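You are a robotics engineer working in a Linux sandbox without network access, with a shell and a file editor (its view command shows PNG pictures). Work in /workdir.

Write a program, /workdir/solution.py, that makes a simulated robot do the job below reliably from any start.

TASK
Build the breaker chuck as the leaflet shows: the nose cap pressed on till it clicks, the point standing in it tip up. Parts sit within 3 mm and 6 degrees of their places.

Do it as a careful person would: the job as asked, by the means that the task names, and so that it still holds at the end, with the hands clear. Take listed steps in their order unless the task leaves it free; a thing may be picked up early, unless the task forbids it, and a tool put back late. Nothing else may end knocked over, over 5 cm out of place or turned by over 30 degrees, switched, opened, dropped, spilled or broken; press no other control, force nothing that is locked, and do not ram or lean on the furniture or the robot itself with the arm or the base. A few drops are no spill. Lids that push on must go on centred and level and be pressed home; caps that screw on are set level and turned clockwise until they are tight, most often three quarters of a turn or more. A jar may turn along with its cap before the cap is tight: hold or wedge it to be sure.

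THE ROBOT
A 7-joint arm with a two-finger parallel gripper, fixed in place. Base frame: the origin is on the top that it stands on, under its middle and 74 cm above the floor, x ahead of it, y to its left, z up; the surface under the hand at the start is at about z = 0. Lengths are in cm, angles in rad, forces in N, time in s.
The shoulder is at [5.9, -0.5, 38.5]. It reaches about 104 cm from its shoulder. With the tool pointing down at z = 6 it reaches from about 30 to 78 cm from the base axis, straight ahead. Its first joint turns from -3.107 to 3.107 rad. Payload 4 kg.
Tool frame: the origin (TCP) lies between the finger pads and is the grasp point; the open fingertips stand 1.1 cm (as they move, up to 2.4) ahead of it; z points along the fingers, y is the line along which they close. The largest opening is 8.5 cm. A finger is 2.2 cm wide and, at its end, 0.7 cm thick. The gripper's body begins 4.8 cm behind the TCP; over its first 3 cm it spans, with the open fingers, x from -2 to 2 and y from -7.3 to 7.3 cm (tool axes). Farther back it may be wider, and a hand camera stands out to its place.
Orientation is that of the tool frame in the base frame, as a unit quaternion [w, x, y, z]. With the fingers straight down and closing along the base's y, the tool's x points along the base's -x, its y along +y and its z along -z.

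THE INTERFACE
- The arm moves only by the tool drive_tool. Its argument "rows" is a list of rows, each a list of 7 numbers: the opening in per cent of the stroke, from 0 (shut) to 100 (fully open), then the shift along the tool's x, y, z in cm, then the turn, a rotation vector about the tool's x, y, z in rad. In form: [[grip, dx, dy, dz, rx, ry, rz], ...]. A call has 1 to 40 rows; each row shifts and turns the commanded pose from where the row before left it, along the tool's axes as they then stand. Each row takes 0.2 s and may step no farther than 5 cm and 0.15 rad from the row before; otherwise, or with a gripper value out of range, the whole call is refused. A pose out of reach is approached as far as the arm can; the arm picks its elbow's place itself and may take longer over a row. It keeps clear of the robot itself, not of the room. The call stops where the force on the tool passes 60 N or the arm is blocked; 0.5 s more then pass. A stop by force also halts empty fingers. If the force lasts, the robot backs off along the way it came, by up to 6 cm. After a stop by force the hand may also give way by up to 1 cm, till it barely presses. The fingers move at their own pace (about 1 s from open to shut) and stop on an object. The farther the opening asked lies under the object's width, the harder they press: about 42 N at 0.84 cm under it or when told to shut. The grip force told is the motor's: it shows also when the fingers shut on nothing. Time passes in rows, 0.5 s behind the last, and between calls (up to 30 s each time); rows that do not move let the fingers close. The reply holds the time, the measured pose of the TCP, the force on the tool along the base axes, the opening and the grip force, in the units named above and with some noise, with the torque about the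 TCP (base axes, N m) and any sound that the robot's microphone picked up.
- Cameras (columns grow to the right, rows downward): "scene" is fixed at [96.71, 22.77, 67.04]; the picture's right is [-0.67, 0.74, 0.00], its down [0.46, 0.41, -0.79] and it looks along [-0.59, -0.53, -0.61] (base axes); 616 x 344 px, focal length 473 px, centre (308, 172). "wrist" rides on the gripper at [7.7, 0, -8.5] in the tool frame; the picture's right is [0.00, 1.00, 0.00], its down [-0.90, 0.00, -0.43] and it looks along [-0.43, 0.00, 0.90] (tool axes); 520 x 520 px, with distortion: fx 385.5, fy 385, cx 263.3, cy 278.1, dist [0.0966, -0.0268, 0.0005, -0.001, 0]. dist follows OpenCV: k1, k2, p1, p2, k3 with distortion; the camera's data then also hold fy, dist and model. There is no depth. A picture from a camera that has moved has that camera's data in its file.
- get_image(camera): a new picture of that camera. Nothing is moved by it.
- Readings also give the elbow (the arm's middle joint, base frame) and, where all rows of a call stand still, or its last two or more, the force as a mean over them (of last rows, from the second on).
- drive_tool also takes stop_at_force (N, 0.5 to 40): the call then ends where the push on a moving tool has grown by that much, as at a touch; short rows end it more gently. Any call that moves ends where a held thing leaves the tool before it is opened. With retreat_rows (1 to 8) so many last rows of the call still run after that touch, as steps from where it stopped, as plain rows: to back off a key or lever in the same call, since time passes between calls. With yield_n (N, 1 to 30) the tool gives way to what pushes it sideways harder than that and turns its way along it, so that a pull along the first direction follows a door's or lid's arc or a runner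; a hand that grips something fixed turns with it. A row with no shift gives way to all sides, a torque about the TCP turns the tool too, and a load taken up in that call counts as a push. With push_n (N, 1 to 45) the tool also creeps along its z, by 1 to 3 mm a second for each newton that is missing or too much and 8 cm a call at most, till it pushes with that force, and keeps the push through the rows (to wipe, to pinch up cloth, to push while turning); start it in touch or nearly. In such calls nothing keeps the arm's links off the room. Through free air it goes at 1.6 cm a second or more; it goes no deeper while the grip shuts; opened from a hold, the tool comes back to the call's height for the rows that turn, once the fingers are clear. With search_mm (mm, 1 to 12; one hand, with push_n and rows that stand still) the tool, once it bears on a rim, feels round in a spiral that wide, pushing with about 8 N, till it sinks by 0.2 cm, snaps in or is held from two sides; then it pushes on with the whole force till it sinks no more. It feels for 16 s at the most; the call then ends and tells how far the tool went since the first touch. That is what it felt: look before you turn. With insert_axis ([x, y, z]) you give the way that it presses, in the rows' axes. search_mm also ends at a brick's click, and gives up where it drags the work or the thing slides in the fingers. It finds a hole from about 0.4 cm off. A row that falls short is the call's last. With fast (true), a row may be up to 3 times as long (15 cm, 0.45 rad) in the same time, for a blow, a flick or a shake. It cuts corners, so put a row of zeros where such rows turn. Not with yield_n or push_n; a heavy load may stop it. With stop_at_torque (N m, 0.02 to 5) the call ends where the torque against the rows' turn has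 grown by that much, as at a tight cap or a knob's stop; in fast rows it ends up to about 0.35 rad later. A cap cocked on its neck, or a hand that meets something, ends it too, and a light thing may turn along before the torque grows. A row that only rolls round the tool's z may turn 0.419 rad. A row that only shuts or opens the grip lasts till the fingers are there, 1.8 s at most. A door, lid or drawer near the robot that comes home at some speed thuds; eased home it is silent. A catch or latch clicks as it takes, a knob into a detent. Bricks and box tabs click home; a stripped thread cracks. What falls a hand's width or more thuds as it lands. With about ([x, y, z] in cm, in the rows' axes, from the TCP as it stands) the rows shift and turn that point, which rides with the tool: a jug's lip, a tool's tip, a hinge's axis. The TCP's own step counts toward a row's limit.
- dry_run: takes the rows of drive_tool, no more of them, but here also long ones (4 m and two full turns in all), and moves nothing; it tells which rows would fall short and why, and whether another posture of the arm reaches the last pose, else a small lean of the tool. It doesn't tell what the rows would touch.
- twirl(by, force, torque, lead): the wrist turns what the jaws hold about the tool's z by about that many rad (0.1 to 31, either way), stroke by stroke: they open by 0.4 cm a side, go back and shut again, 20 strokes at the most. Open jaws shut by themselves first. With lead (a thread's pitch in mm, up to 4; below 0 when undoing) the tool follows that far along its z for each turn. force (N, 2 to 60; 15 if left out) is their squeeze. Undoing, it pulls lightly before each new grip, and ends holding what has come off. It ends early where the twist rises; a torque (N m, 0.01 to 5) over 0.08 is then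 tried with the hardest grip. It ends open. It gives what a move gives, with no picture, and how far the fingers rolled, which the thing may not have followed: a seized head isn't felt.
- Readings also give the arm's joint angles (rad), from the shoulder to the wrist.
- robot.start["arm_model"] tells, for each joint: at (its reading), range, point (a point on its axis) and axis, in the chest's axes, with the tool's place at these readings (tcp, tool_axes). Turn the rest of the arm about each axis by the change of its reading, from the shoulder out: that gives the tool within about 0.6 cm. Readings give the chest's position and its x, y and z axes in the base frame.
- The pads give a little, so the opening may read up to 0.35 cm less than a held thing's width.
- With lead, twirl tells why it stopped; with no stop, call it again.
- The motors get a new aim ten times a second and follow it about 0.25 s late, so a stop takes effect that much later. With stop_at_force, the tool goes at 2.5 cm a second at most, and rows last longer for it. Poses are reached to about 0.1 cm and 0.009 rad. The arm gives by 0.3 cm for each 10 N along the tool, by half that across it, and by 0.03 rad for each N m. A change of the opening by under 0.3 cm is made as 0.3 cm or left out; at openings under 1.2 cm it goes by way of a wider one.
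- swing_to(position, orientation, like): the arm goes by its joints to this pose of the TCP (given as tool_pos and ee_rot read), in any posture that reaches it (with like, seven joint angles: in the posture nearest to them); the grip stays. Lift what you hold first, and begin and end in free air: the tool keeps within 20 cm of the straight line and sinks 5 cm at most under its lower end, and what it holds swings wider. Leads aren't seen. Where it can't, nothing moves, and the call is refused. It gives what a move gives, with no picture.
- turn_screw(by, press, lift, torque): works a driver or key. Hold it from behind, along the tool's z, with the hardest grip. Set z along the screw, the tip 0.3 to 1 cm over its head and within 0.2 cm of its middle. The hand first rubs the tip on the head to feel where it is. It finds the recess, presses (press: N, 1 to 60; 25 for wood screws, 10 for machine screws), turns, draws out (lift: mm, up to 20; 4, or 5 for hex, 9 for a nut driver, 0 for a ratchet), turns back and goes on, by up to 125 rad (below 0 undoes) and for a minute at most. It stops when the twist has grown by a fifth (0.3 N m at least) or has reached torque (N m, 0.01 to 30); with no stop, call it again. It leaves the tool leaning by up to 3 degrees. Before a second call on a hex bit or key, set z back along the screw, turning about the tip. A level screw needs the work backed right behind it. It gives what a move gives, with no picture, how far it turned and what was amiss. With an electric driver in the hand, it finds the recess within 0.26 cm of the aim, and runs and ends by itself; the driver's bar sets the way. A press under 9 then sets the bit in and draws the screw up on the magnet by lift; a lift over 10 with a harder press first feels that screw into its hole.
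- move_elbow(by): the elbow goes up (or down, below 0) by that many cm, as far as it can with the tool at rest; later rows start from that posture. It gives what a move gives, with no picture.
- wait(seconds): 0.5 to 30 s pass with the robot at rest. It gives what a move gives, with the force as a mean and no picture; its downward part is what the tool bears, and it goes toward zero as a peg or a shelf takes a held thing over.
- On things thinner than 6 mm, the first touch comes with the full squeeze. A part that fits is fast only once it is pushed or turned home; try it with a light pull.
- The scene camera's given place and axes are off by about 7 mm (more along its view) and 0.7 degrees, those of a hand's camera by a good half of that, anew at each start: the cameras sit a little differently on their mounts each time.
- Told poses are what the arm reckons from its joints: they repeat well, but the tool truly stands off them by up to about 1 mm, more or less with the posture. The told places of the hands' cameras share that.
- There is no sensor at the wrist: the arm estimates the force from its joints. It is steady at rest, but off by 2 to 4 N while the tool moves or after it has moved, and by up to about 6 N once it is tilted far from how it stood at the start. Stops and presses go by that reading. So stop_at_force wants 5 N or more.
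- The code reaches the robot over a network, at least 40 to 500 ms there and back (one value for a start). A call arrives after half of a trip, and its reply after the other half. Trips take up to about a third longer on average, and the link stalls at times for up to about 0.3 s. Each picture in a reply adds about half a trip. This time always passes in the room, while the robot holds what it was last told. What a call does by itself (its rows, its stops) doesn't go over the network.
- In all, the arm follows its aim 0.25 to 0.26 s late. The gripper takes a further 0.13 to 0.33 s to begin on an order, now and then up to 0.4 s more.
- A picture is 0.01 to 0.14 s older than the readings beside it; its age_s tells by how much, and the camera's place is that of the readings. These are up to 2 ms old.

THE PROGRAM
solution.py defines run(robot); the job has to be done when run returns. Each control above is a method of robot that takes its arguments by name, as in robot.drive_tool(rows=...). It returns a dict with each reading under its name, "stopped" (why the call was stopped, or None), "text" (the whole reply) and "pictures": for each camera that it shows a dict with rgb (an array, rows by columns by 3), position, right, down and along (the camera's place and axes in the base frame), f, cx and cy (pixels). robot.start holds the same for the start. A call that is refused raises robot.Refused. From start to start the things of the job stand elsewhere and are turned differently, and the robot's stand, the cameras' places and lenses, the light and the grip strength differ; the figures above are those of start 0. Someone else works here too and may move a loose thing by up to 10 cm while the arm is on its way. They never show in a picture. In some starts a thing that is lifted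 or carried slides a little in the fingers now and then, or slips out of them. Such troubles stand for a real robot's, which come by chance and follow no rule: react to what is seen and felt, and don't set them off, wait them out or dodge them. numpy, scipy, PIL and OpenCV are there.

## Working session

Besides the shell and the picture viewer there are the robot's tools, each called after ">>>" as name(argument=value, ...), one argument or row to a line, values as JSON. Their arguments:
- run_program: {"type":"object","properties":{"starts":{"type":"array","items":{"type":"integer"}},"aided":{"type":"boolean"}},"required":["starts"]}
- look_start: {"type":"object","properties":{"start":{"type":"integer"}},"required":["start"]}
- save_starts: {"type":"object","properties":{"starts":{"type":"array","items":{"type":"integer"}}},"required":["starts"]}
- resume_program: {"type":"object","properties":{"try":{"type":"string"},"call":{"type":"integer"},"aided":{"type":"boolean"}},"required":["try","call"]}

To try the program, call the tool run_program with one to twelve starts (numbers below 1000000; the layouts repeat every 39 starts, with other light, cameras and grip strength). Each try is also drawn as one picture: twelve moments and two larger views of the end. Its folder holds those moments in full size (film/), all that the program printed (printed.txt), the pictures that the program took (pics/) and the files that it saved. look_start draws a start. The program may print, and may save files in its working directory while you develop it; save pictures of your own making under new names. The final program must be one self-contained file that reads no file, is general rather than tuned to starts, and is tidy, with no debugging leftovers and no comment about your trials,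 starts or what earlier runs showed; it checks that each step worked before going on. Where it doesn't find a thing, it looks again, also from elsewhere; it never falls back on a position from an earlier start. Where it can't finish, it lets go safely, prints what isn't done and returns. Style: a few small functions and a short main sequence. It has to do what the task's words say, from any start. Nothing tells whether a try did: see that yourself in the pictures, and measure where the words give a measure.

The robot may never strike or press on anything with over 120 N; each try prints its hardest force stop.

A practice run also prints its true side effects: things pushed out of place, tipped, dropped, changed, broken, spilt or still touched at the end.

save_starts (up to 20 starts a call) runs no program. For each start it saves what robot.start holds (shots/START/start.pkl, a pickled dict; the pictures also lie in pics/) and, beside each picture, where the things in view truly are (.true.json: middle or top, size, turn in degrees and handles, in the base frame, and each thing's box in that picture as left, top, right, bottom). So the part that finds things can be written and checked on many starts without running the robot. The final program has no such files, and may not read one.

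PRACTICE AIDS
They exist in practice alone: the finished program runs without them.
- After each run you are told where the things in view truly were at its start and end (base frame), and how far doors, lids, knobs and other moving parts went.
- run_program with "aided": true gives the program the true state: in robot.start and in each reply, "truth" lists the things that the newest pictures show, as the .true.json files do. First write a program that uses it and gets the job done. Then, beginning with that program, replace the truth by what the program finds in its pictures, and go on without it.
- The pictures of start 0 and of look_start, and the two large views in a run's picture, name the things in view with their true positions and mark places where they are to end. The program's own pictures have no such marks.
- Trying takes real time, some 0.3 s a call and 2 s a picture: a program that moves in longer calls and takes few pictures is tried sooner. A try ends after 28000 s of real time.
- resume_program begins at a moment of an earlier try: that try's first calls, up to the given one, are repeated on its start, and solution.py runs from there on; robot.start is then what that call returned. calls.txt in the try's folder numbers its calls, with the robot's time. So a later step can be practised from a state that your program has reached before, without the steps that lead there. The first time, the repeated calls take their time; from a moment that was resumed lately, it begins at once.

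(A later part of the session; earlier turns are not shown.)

View /workdir/view/scene_0.png

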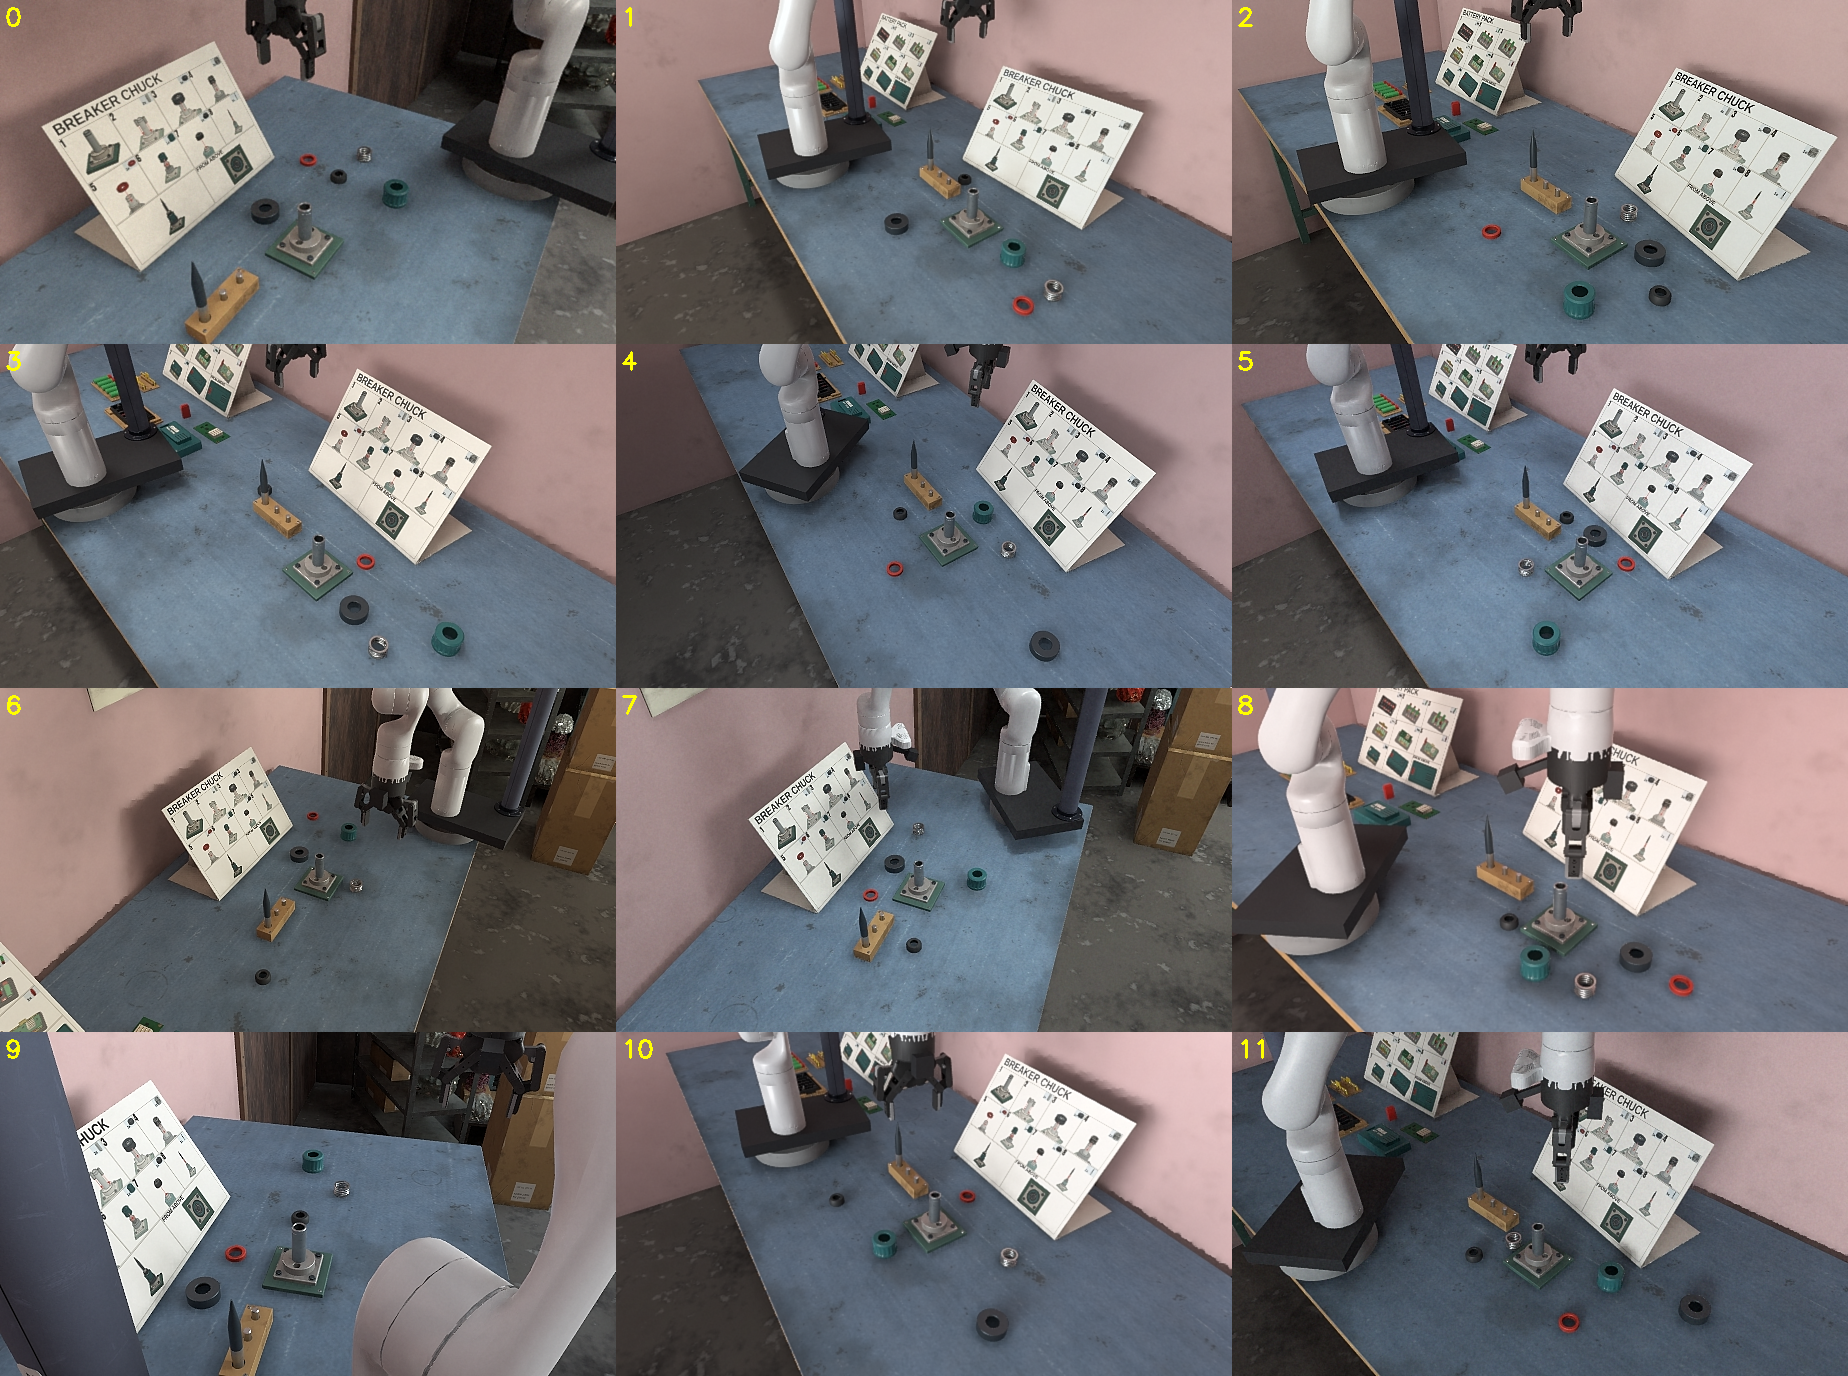

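View /workdir/view/wrist_0.png

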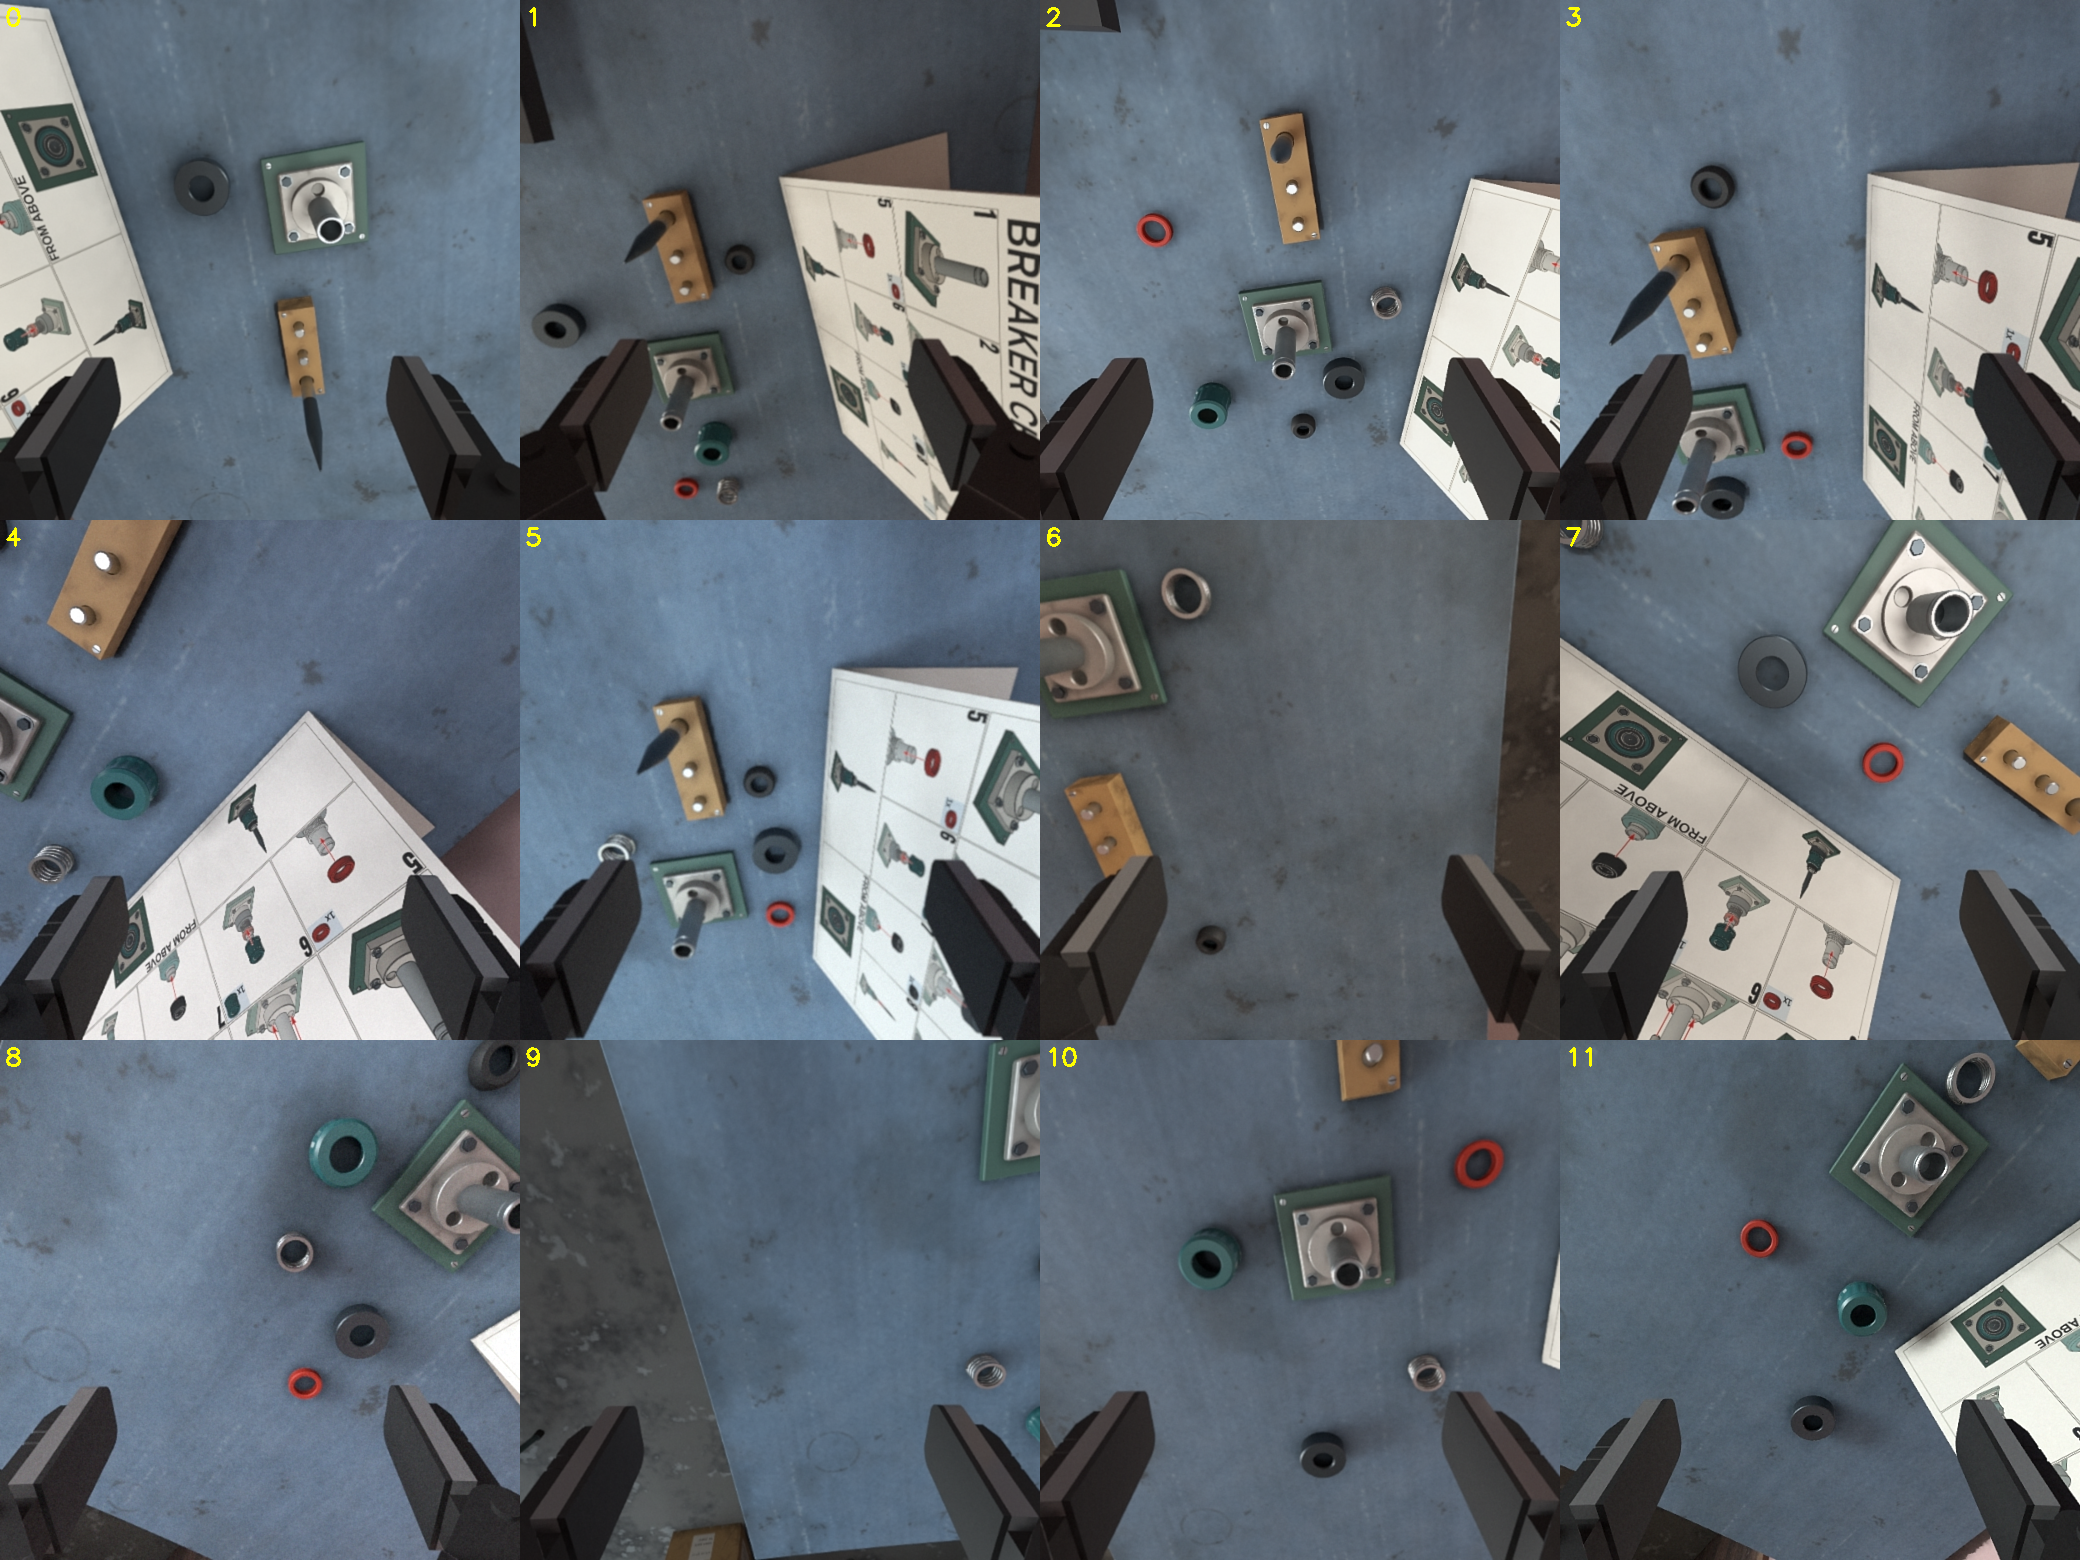

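View /workdir/view/scene_12.png

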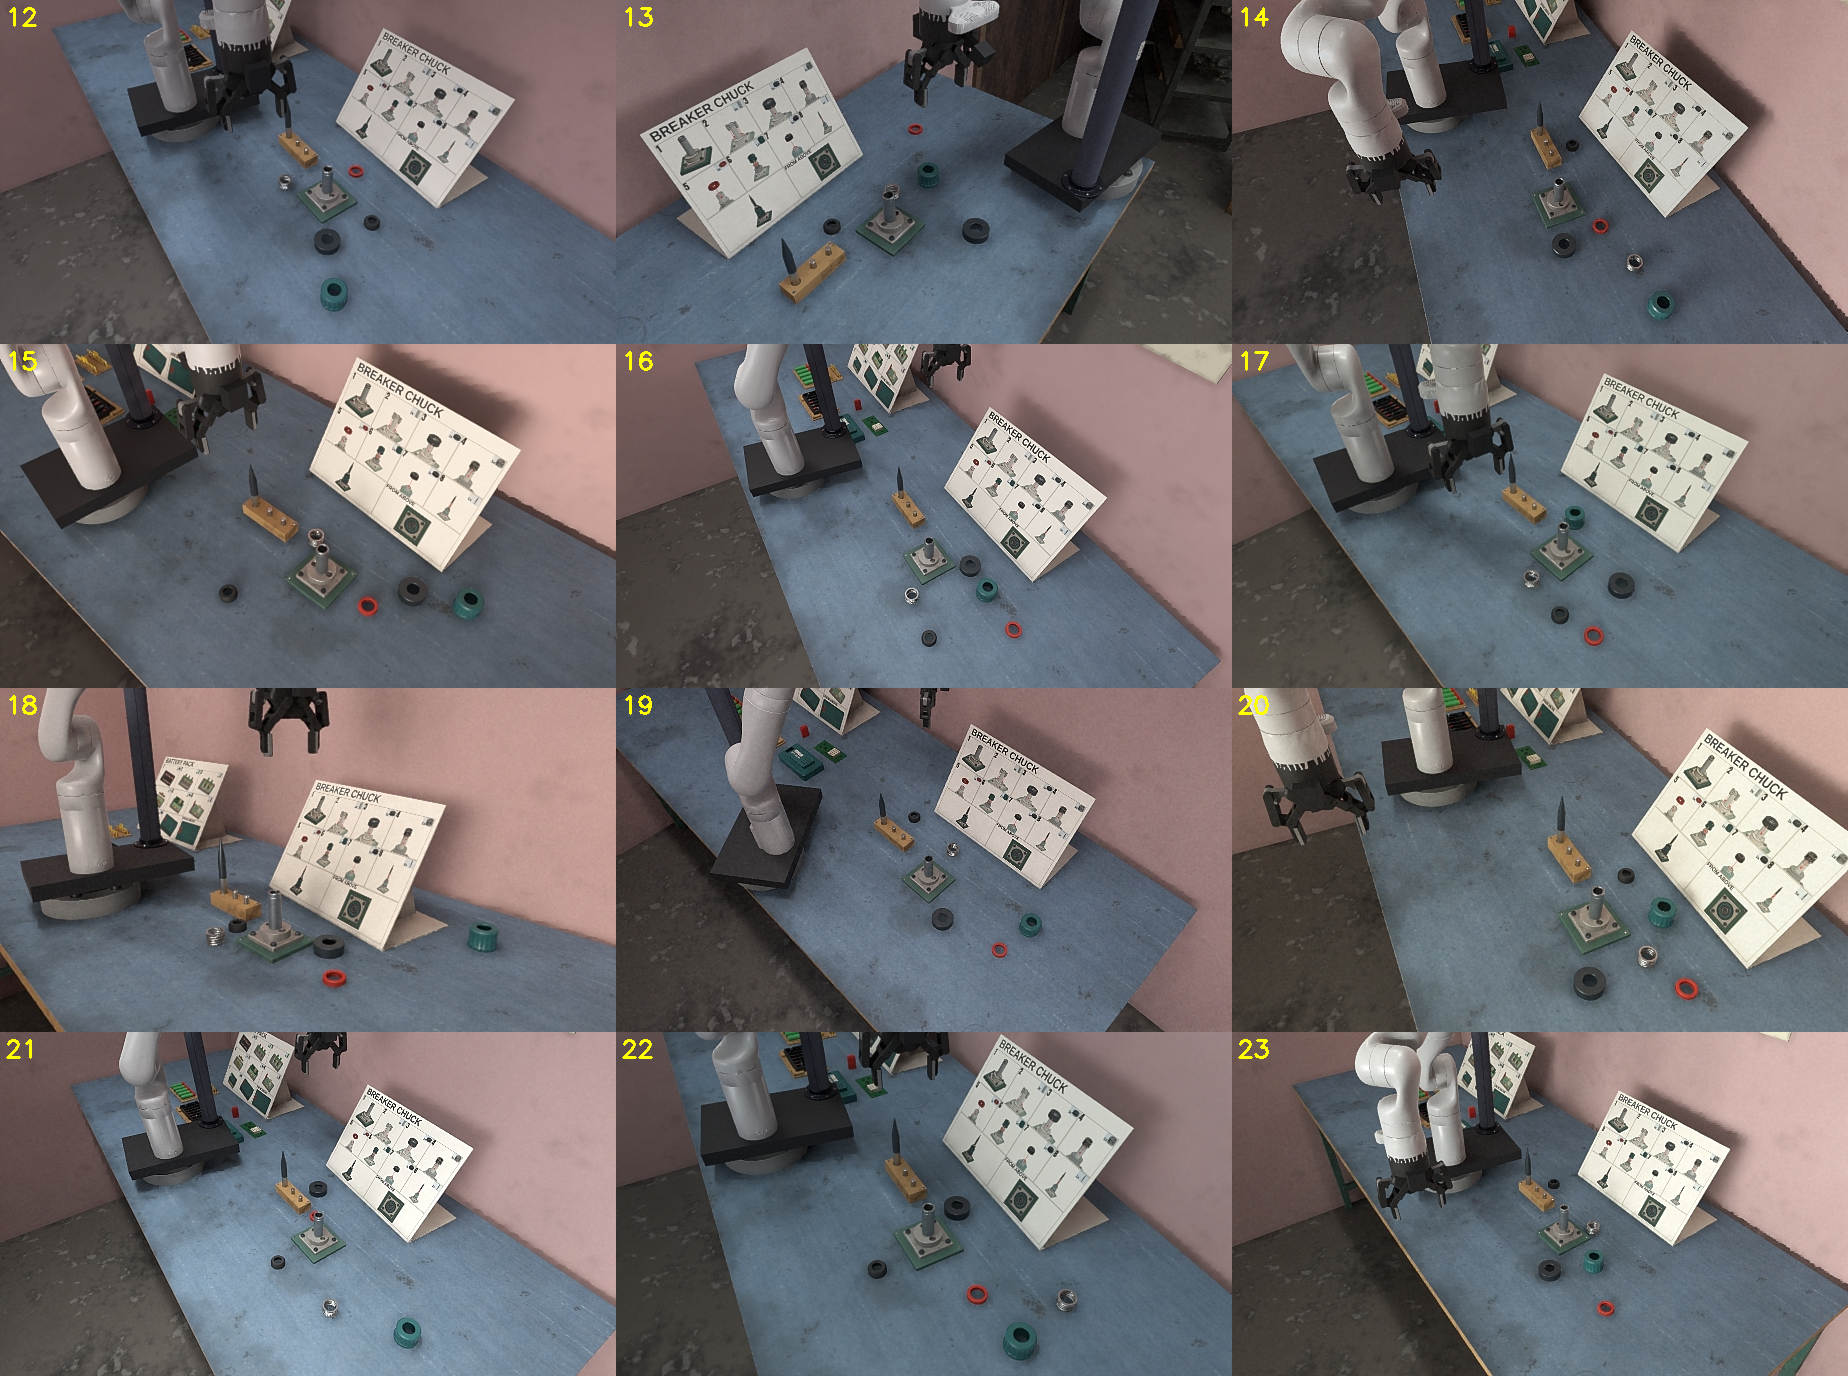

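View /workdir/view/scene_24.png

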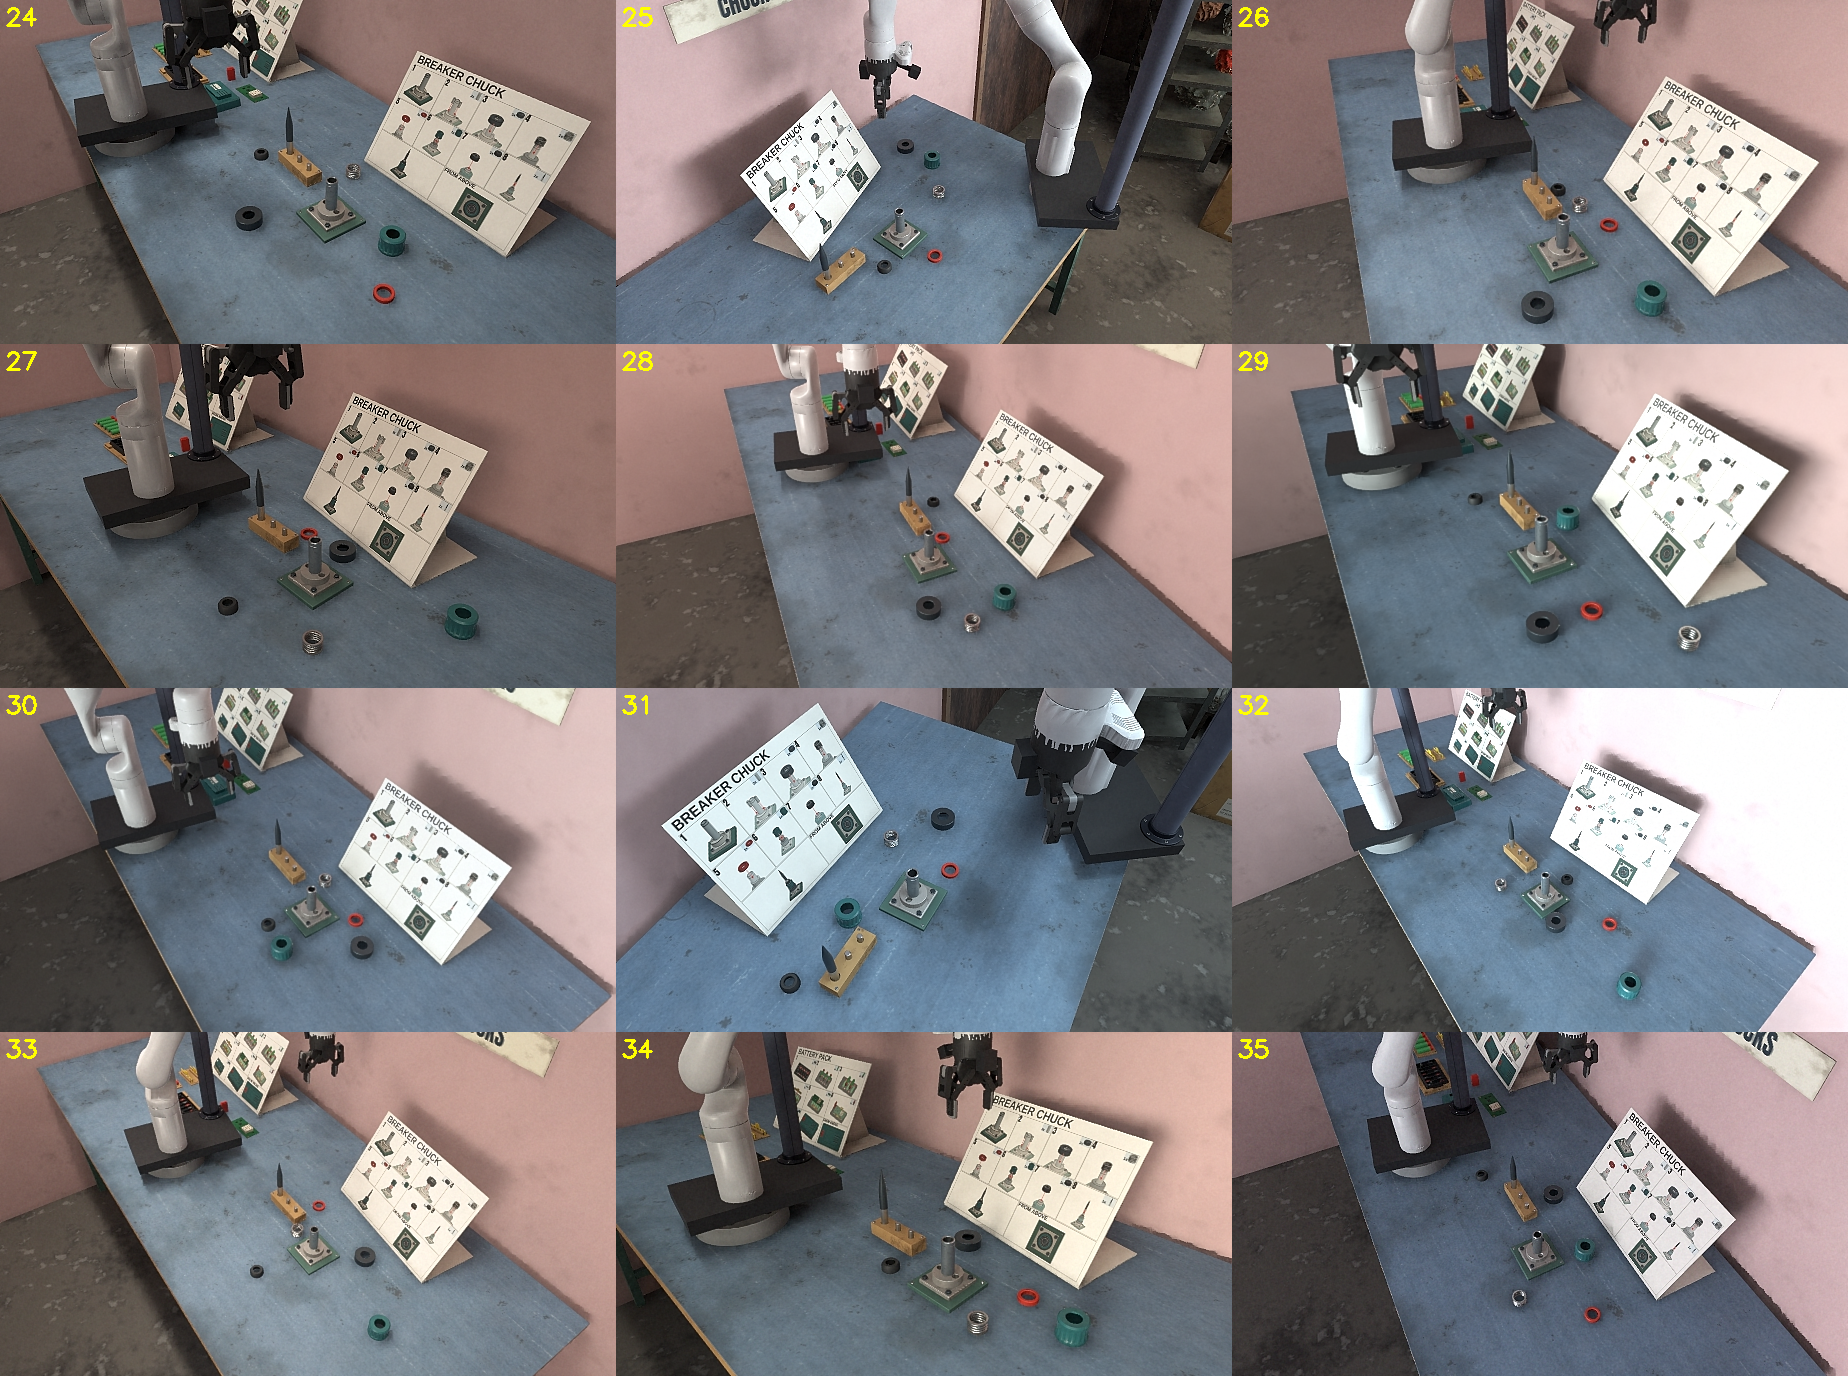

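```bash
cd /workdir; cat > dev/base.py <<'E'
import numpy as np, cv2, pickle, time
from scipy.spatial.transform import Rotation as Rot

CAM_P = np.array([7.7, 0, -8.5])
CAM_R = np.array([[0, 1, 0], [-0.903, 0, -0.4297], [-0.4297, 0, 0.903]]).T

def rot_of(q): return Rot.from_quat([q[1], q[2], q[3], q[0]]).as_matrix()
def quat_of(R):
    x, y, z, w = Rot.from_matrix(R).as_quat(); return [w, x, y, z]
def unit(v): v = np.asarray(v, float); return v / np.linalg.norm(v)
def down(yaw):
    c, s = np.cos(yaw), np.sin(yaw)
    return np.array([[-c, -s, 0], [-s, c, 0], [0, 0, -1.]]).T
def look(target, along, dist, pic_down):
    a = unit(along); d = unit(pic_down - a * (a @ pic_down)); r = np.cross(d, a)
    R = np.array([r, d, a]).T @ CAM_R.T
    R = Rot.from_matrix(R).as_matrix()
    return np.asarray(target) - a * dist - R @ CAM_P, R

class Arm:
    def __init__(s, robot):
        s.r = robot; s.grip = 100; s.take(robot.start); s.log = []
    def take(s, o):
        s.o = o; s.p = np.array(o['tool_pos'], float); s.R = rot_of(o['ee_rot']); return o
    def rows(s, pts, step=4.0, turn=0.12):
        p, R = s.p, s.R; rows = []
        for q, Q in pts:
            Q = R if Q is None else Q; q = np.asarray(q, float)
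            w = Rot.from_matrix(R.T @ Q).as_rotvec()
            n = int(max(1, np.ceil(np.linalg.norm(q - p) / step), np.ceil(np.linalg.norm(w) / turn)))
            d = (q - p) / n; dR = Rot.from_rotvec(w / n).as_matrix()
            for i in range(n):
                rows.append([s.grip, *(R.T @ d), *(w / n)]); R = R @ dR
            p = q
        return [[float(x) for x in r] for r in rows]
    def go(s, *pts, step=4.0, turn=0.12, **kw):
        rows = s.rows(pts, step, turn)
        for i in range(0, len(rows), 40):
            o = s.take(s.r.drive_tool(rows=rows[i:i + 40], **kw))
            if o['stopped']: print('STOP', o['stopped']); break
        return o
    def jaws(s, g, n=1):
        s.grip = g; return s.take(s.r.drive_tool(rows=[[g, 0, 0, 0, 0, 0, 0]] * n))
    def snap(s, name, cam='wrist'):
        o = s.r.get_image(camera=cam); pic = o['pictures'][cam]
        pickle.dump({k: v for k, v in o.items()}, open(name + '.pkl', 'wb'))
        return pic
    def say(s, tag=''):
        o = s.o; print(tag, o['t'], o['tool_pos'], o['ee_rot'], 'F', o['ft_force'], 'T', o['ft_torque'], 'w', o['grip_width'], o['grip_force'], 'q', o['joint angles'], o['stopped'])
E
cat > dev/e1.py <<'E'
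def run(robot):
    a = Arm(robot)
    print(robot.start.get('truth'))
    yaw = np.radians(-171); ex = np.array([np.cos(yaw), np.sin(yaw), 0]); ey = np.array([-np.sin(yaw), np.cos(yaw), 0]); ez = np.array([0, 0, 1.])
    c = np.array([55.5, -51.1, 13.3]) - 2.5 * ey
    up = unit(ez * 0.88 + ey * 0.47); n = np.cross(ex, up)
    along = unit(-n - 0.35 * ez)
    k = 0
    for u, v, dist in [(0, 0, 42), (-14, 6, 21), (-4, 6, 21), (6, 6, 21), (15, 6, 21), (15, -2, 21), (5, -2, 21), (-5, -2, 21), (-14, -2, 21), (-10, -9, 22), (3, -9, 22)]:
        p, R = look(c + u * ex + v * up, along, dist, up)
        o = a.go((p, R)); a.say(str(p.round(1)))
        if k == 0: print(o['text'], o.keys(), o['pictures'].keys())
        a.snap(f'leaf{k}'); k += 1
E
cat dev/base.py dev/e1.py > solution.py
```

```text
(no output)
```

>>> run_program(
  starts=[0],
  aided=true,
)

```text
start 0: the program ran to its end; ended at 18 s after 22 calls; force stops 0; side effects: none; picture: runs/004_start0/film.png
truly, at the start (base frame, cm): locking roller middle [69.7, -20.6, 3.4], turned -171.0 degrees; locking roller middle [65.5, -21.3, 3.4], turned -171.0 degrees; locking ring middle [48.7, -32.3, 1.1], turned -19.0 degrees; coil spring middle [18.8, -28.6, 1.2], turned -153.0 degrees; buffer ring middle [28.8, -37.9, 0.6], turned -36.0 degrees; grip sleeve middle [27.1, -14.5, 2.0], turned -75.0 degrees; short breaker point middle [74.2, -19.9, 8.4], turned -171.0 degrees; rubber nose cap middle [29.3, -28.2, 0.9], turned -6.0 degrees; chuck leaflet middle [55.5, -51.1, 13.3], turned -171.0 degrees
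truly, at the end (base frame, cm): locking roller middle [69.7, -20.6, 3.4], turned -171.0 degrees; locking roller middle [65.5, -21.3, 3.4], turned -171.0 degrees; locking ring middle [48.7, -32.3, 1.1], turned -19.0 degrees; coil spring middle [18.8, -28.6, 1.2], turned -153.0 degrees; buffer ring middle [28.8, -37.9, 0.6], turned -36.0 degrees; grip sleeve middle [27.1, -14.5, 2.0], turned -75.0 degrees; short breaker point middle [74.2, -19.9, 8.4], turned -171.0 degrees; rubber nose cap middle [29.3, -28.2, 0.9], turned -6.0 degrees; chuck leaflet middle [55.5, -51.1, 13.3], turned -171.0 degrees
[0.138, 0.621, 0.762, -0.119]
ft_force: [1.0, -0.2, 0.8]
ft_torque: [0.1, 0.2, -0.02]
grip_width: 8.51
grip_force: 0.1
joint angles: [0.168, 1.424, 2.342, 1.518, -1.449, 1.977, -3.056]
elbow: [47.38, 5.41, 44.19]
joints allow a turn about the tool's z of: [0.0, -6.283]
chest position: [0.01, -0.0, 38.46]
chest axes: [[1.0, 0.0, 0.0], [0.0, 1.0, 0.0], [0.0, 0.0, 1.0]] dict_keys(['stopped', 'text', 't', 'tool_pos', 'ee_rot', 'ft_force', 'ft_torque', 'grip_width', 'grip_force', 'joint angles', 'elbow', "joints allow a turn about the tool's z of", 'chest position', 'chest axes', 'truth', 'pictures']) dict_keys([])
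[ 68.6 -44.2  27.8] 6.2 [52.08, -28.65, 36.56] [0.138, 0.621, 0.762, -0.119] F [0.2, 0.5, 1.1] T [-0.04, 0.13, -0.04] w 8.51 0.1 q [0.122, 1.468, 2.414, 1.504, -1.518, 2.051, -3.065] None
[ 58.7 -45.8  27.8] 7.2 [52.15, -28.9, 36.44] [0.137, 0.622, 0.762, -0.119] F [-0.3, -0.2, 1.1] T [0.04, -0.06, 0.13] w 8.51 0.0 q [0.134, 1.452, 2.379, 1.503, -1.497, 2.016, -3.065] None
[ 48.8 -47.3  27.8] 9.3 [48.89, -47.46, 27.8] [0.142, 0.637, 0.749, -0.119] F [-0.2, -0.1, -1.1] T [-0.02, 0.06, 0.04] w 8.51 0.1 q [-0.141, 1.408, 1.958, 1.382, -1.538, 1.611, -2.99] None
[ 39.9 -48.7  27.8] 10.8 [39.96, -48.63, 27.9] [0.147, 0.637, 0.746, -0.124] F [0.4, -0.1, -0.7] T [-0.03, 0.1, -0.09] w 8.51 0.0 q [-0.183, 1.393, 1.969, 1.609, -1.531, 1.604, -2.721] None
[ 39.4 -45.   20.8] 12.3 [39.35, -45.01, 20.76] [0.141, 0.637, 0.747, -0.125] F [1.0, 0.0, 0.3] T [-0.12, 0.18, -0.04] w 8.51 0.0 q [-0.093, 1.51, 1.908, 1.789, -1.607, 1.546, -2.665] None
[ 49.2 -43.5  20.8] 13.8 [49.2, -43.47, 20.85] [0.139, 0.639, 0.746, -0.121] F [0.3, 0.4, -0.2] T [-0.07, 0.05, -0.04] w 8.51 0.1 q [-0.026, 1.524, 1.908, 1.548, -1.588, 1.541, -2.979] None
[ 59.1 -41.9  20.8] 14.9 [52.2, -43.08, 20.76] [0.143, 0.64, 0.746, -0.118] F [0.8, -0.4, 0.6] T [0.05, -0.05, -0.08] w 8.51 0.1 q [-0.005, 1.475, 1.831, 1.47, -1.534, 1.466, -3.065] None
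[ 68.  -40.5  20.8] 15.9 [52.32, -42.98, 20.84] [0.144, 0.639, 0.746, -0.119] F [-0.5, 1.6, 0.1] T [-0.19, -0.17, 0.0] w 8.51 0.0 q [-0.002, 1.475, 1.833, 1.471, -1.536, 1.466, -3.065] None
[ 63.4 -37.1  15.3] 17.0 [53.11, -42.42, 20.33] [0.146, 0.632, 0.752, -0.118] F [0.7, 0.5, 0.7] T [-0.1, 0.19, -0.13] w 8.51 0.1 q [0.0, 1.529, 1.894, 1.466, -1.595, 1.52, -3.068] None
[ 50.6 -39.2  15.3] 18.2 [50.49, -39.17, 15.33] [0.147, 0.636, 0.749, -0.117] F [0.5, 0.4, 1.1] T [0.04, 0.05, -0.1] w 8.51 0.0 q [0.091, 1.616, 1.848, 1.66, -1.66, 1.478, -2.997] None
```

```bash
cd /workdir; ls runs/004_start0 runs/004_start0/*/ | head -80; head -c 2500 runs/004_start0/printed.txt; cat runs/004_start0/calls.txt | head -8; cat > dev/mont.py <<'E'
import sys, pickle, numpy as np, cv2
out, n, sc = sys.argv[1], int(sys.argv[2]), float(sys.argv[3])
ims=[]
for f in sys.argv[4:]:
    if f.endswith('.pkl'):
        o=pickle.load(open(f,'rb')); im=list(o['pictures'].values())[0]['rgb'][:,:,::-1].copy()
    else: im=cv2.imread(f)
    im=cv2.resize(im,None,fx=sc,fy=sc,interpolation=cv2.INTER_CUBIC if sc>1 else cv2.INTER_AREA)
    cv2.putText(im,f.split('/')[-1][:-4],(4,14),0,0.45,(0,255,255),1); ims.append(im)
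H=max(i.shape[0] for i in ims); W=max(i.shape[1] for i in ims)
ims=[cv2.copyMakeBorder(i,0,H-i.shape[0],0,W-i.shape[1],0) for i in ims]
while len(ims)%n: ims.append(np.zeros_like(ims[0]))
cv2.imwrite(out,np.vstack([np.hstack(ims[i:i+n]) for i in range(0,len(ims),n)]))
E
python dev/mont.py view/a.png 3 1.2 $(find runs/004_start0 -name 'leaf[0345679].pkl' | sort) $(find runs/004_start0 -name 'leaf10.pkl')
```

```text
runs/004_start0:
calls.txt
film
film.png
leaf0.pkl
leaf1.pkl
leaf10.pkl
leaf2.pkl
leaf3.pkl
leaf4.pkl
leaf5.pkl
leaf6.pkl
leaf7.pkl
leaf8.pkl
leaf9.pkl
pics
printed.txt
solution.py

runs/004_start0/film/:
00_0s.png
01_0s.png
02_6s.png
03_6s.png
04_6s.png
05_12s.png
06_12s.png
07_18s.png
08_18s.png
09_18s.png
10_18s.png
11_18s.png

runs/004_start0/pics/:
000_scene.json
000_scene.png
000_wrist.json
000_wrist.png
002_wrist.json
002_wrist.png
005_wrist.json
005_wrist.png
007_wrist.json
007_wrist.png
009_wrist.json
009_wrist.png
011_wrist.json
011_wrist.png
014_wrist.json
014_wrist.png
016_wrist.json
016_wrist.png
018_wrist.json
018_wrist.png
020_wrist.json
020_wrist.png
022_wrist.json
022_wrist.png
025_wrist.json
025_wrist.png
[{'name': 'locking roller', 'centre': [69.7, -20.6, 3.4], 'size': [1.2, 1.2, 2.8], 'yaw': -171.0, 'tilt': 0, 'foot_top_z': [2.0, 4.8]}, {'name': 'locking roller', 'centre': [65.5, -21.3, 3.4], 'size': [1.2, 1.2, 2.8], 'yaw': -171.0, 'tilt': 0, 'foot_top_z': [2.0, 4.8]}, {'name': 'locking ring', 'centre': [48.7, -32.3, 1.1], 'size': [6.0, 6.0, 2.1], 'yaw': -19.0, 'tilt': 0, 'foot_top_z': [0.0, 2.1]}, {'name': 'coil spring', 'centre': [18.8, -28.6, 1.2], 'size': [3.6, 3.6, 2.4], 'yaw': -153.0, 'tilt': 0, 'foot_top_z': [0.0, 2.4]}, {'name': 'buffer ring', 'centre': [28.8, -37.9, 0.6], 'size': [4.0, 4.0, 1.1], 'yaw': -36.0, 'tilt': 0, 'foot_top_z':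 [0.0, 1.1]}, {'name': 'grip sleeve', 'centre': [27.1, -14.5, 2.0], 'size': [5.4, 5.4, 4.0], 'yaw': -75.0, 'tilt': 0, 'foot_top_z': [0.0, 4.0]}, {'name': 'short breaker point', 'centre': [74.2, -19.9, 8.4], 'size': [1.8, 1.8, 16.0], 'yaw': -171.0, 'tilt': 0, 'foot_top_z': [0.4, 16.4]}, {'name': 'rubber nose cap', 'centre': [29.3, -28.2, 0.9], 'size': [3.8, 3.8, 1.7], 'yaw': -6.0, 'tilt': 0, 'foot_top_z': [0.0, 1.7]}, {'name': 'chuck leaflet', 'centre': [55.5, -51.1, 13.3], 'size': [42.0, 19.3, 26.5], 'yaw': -171.0, 'tilt': 0, 'foot_top_z': [0.0, 26.5]}]
[ 51.9 -28.4  36.8] 4.3 [51.74, -28.38, 36.71] [0.138, 0.621, 0.762, -0.119] F [1.0, -0.2, 0.8] T [0.1, 0.2, -0.02] w 8.51 0.1 q [0.168, 1.424, 2.342, 1.518, -1.449, 1.977, -3.056] None
t: 4.3
tool_pos: [51.74, -28.38, 36.71]
ee_rot: [0.138, 0.621, 0.762, -0.119]
ft_force: [1.0, -0.2, 0.8]
ft_torque: [0.1, 0.2, -0.02]
grip_width: 8.51
grip_force: 0.1
joint angles: [0.168, 1.424, 2.342, 1.518, -1.449, 1.977, -3.056]
elbow: [47.38, 5.41, 44.19]
joints allow a turn about the tool's z of: [0.0, -6.283]
chest position: [0.01, -0.0, 38.46]
chest axes: [[1.0, 0.0, 0.0], [0.0, 1.0, 0.0], [0.0, 0.0, 1.0]] dict_keys(['stopped', 'text', 't', 'tool_pos', 'ee_rot', 'ft_force', 'ft_torque', 'grip_width', 'grip_force', 'joint angles', 'elbow', "joints allow a turn about the tool's z of", 'chest position', 'chest axes', 'truth', 'pictures']) dict_keys([])
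[ 68.6 -44.2  27.8] 6.2 [52.08, -28.65, 36.56] [0.138, 0.621, 0.762, -0.119] F [0.2, 0.5, 1.1] T [-0.04, 0.13, -0.04] w 8.51 0.1 q [0.122, 1.468, 2.414, 1.504, -1.518, 2.051, -3.065] None
[ 58.7 -45.8  27.8] 7.2 [52.15, -28.9, 36.44] [0.137, 0.622, 0.762, -0.119] F [-0.3, -0.2, 1.1] T [0.04, -0.06, 0.13] w 8.51 0.0 q [0.134, 1.452, 2.379, 1.503, -1.497, 2.016, -3.065] None
[ 48.8 -47.3  27.8] 9.3 [48.89, -47.46, 27.8] [0.142, 0.637,1 4.3 s drive_tool
2 4.5 s get_image
3 6.2 s drive_tool
4 6.3 s get_image
5 7.2 s drive_tool
6 7.3 s get_image
7 9.3 s drive_tool
8 9.5 s get_image
```

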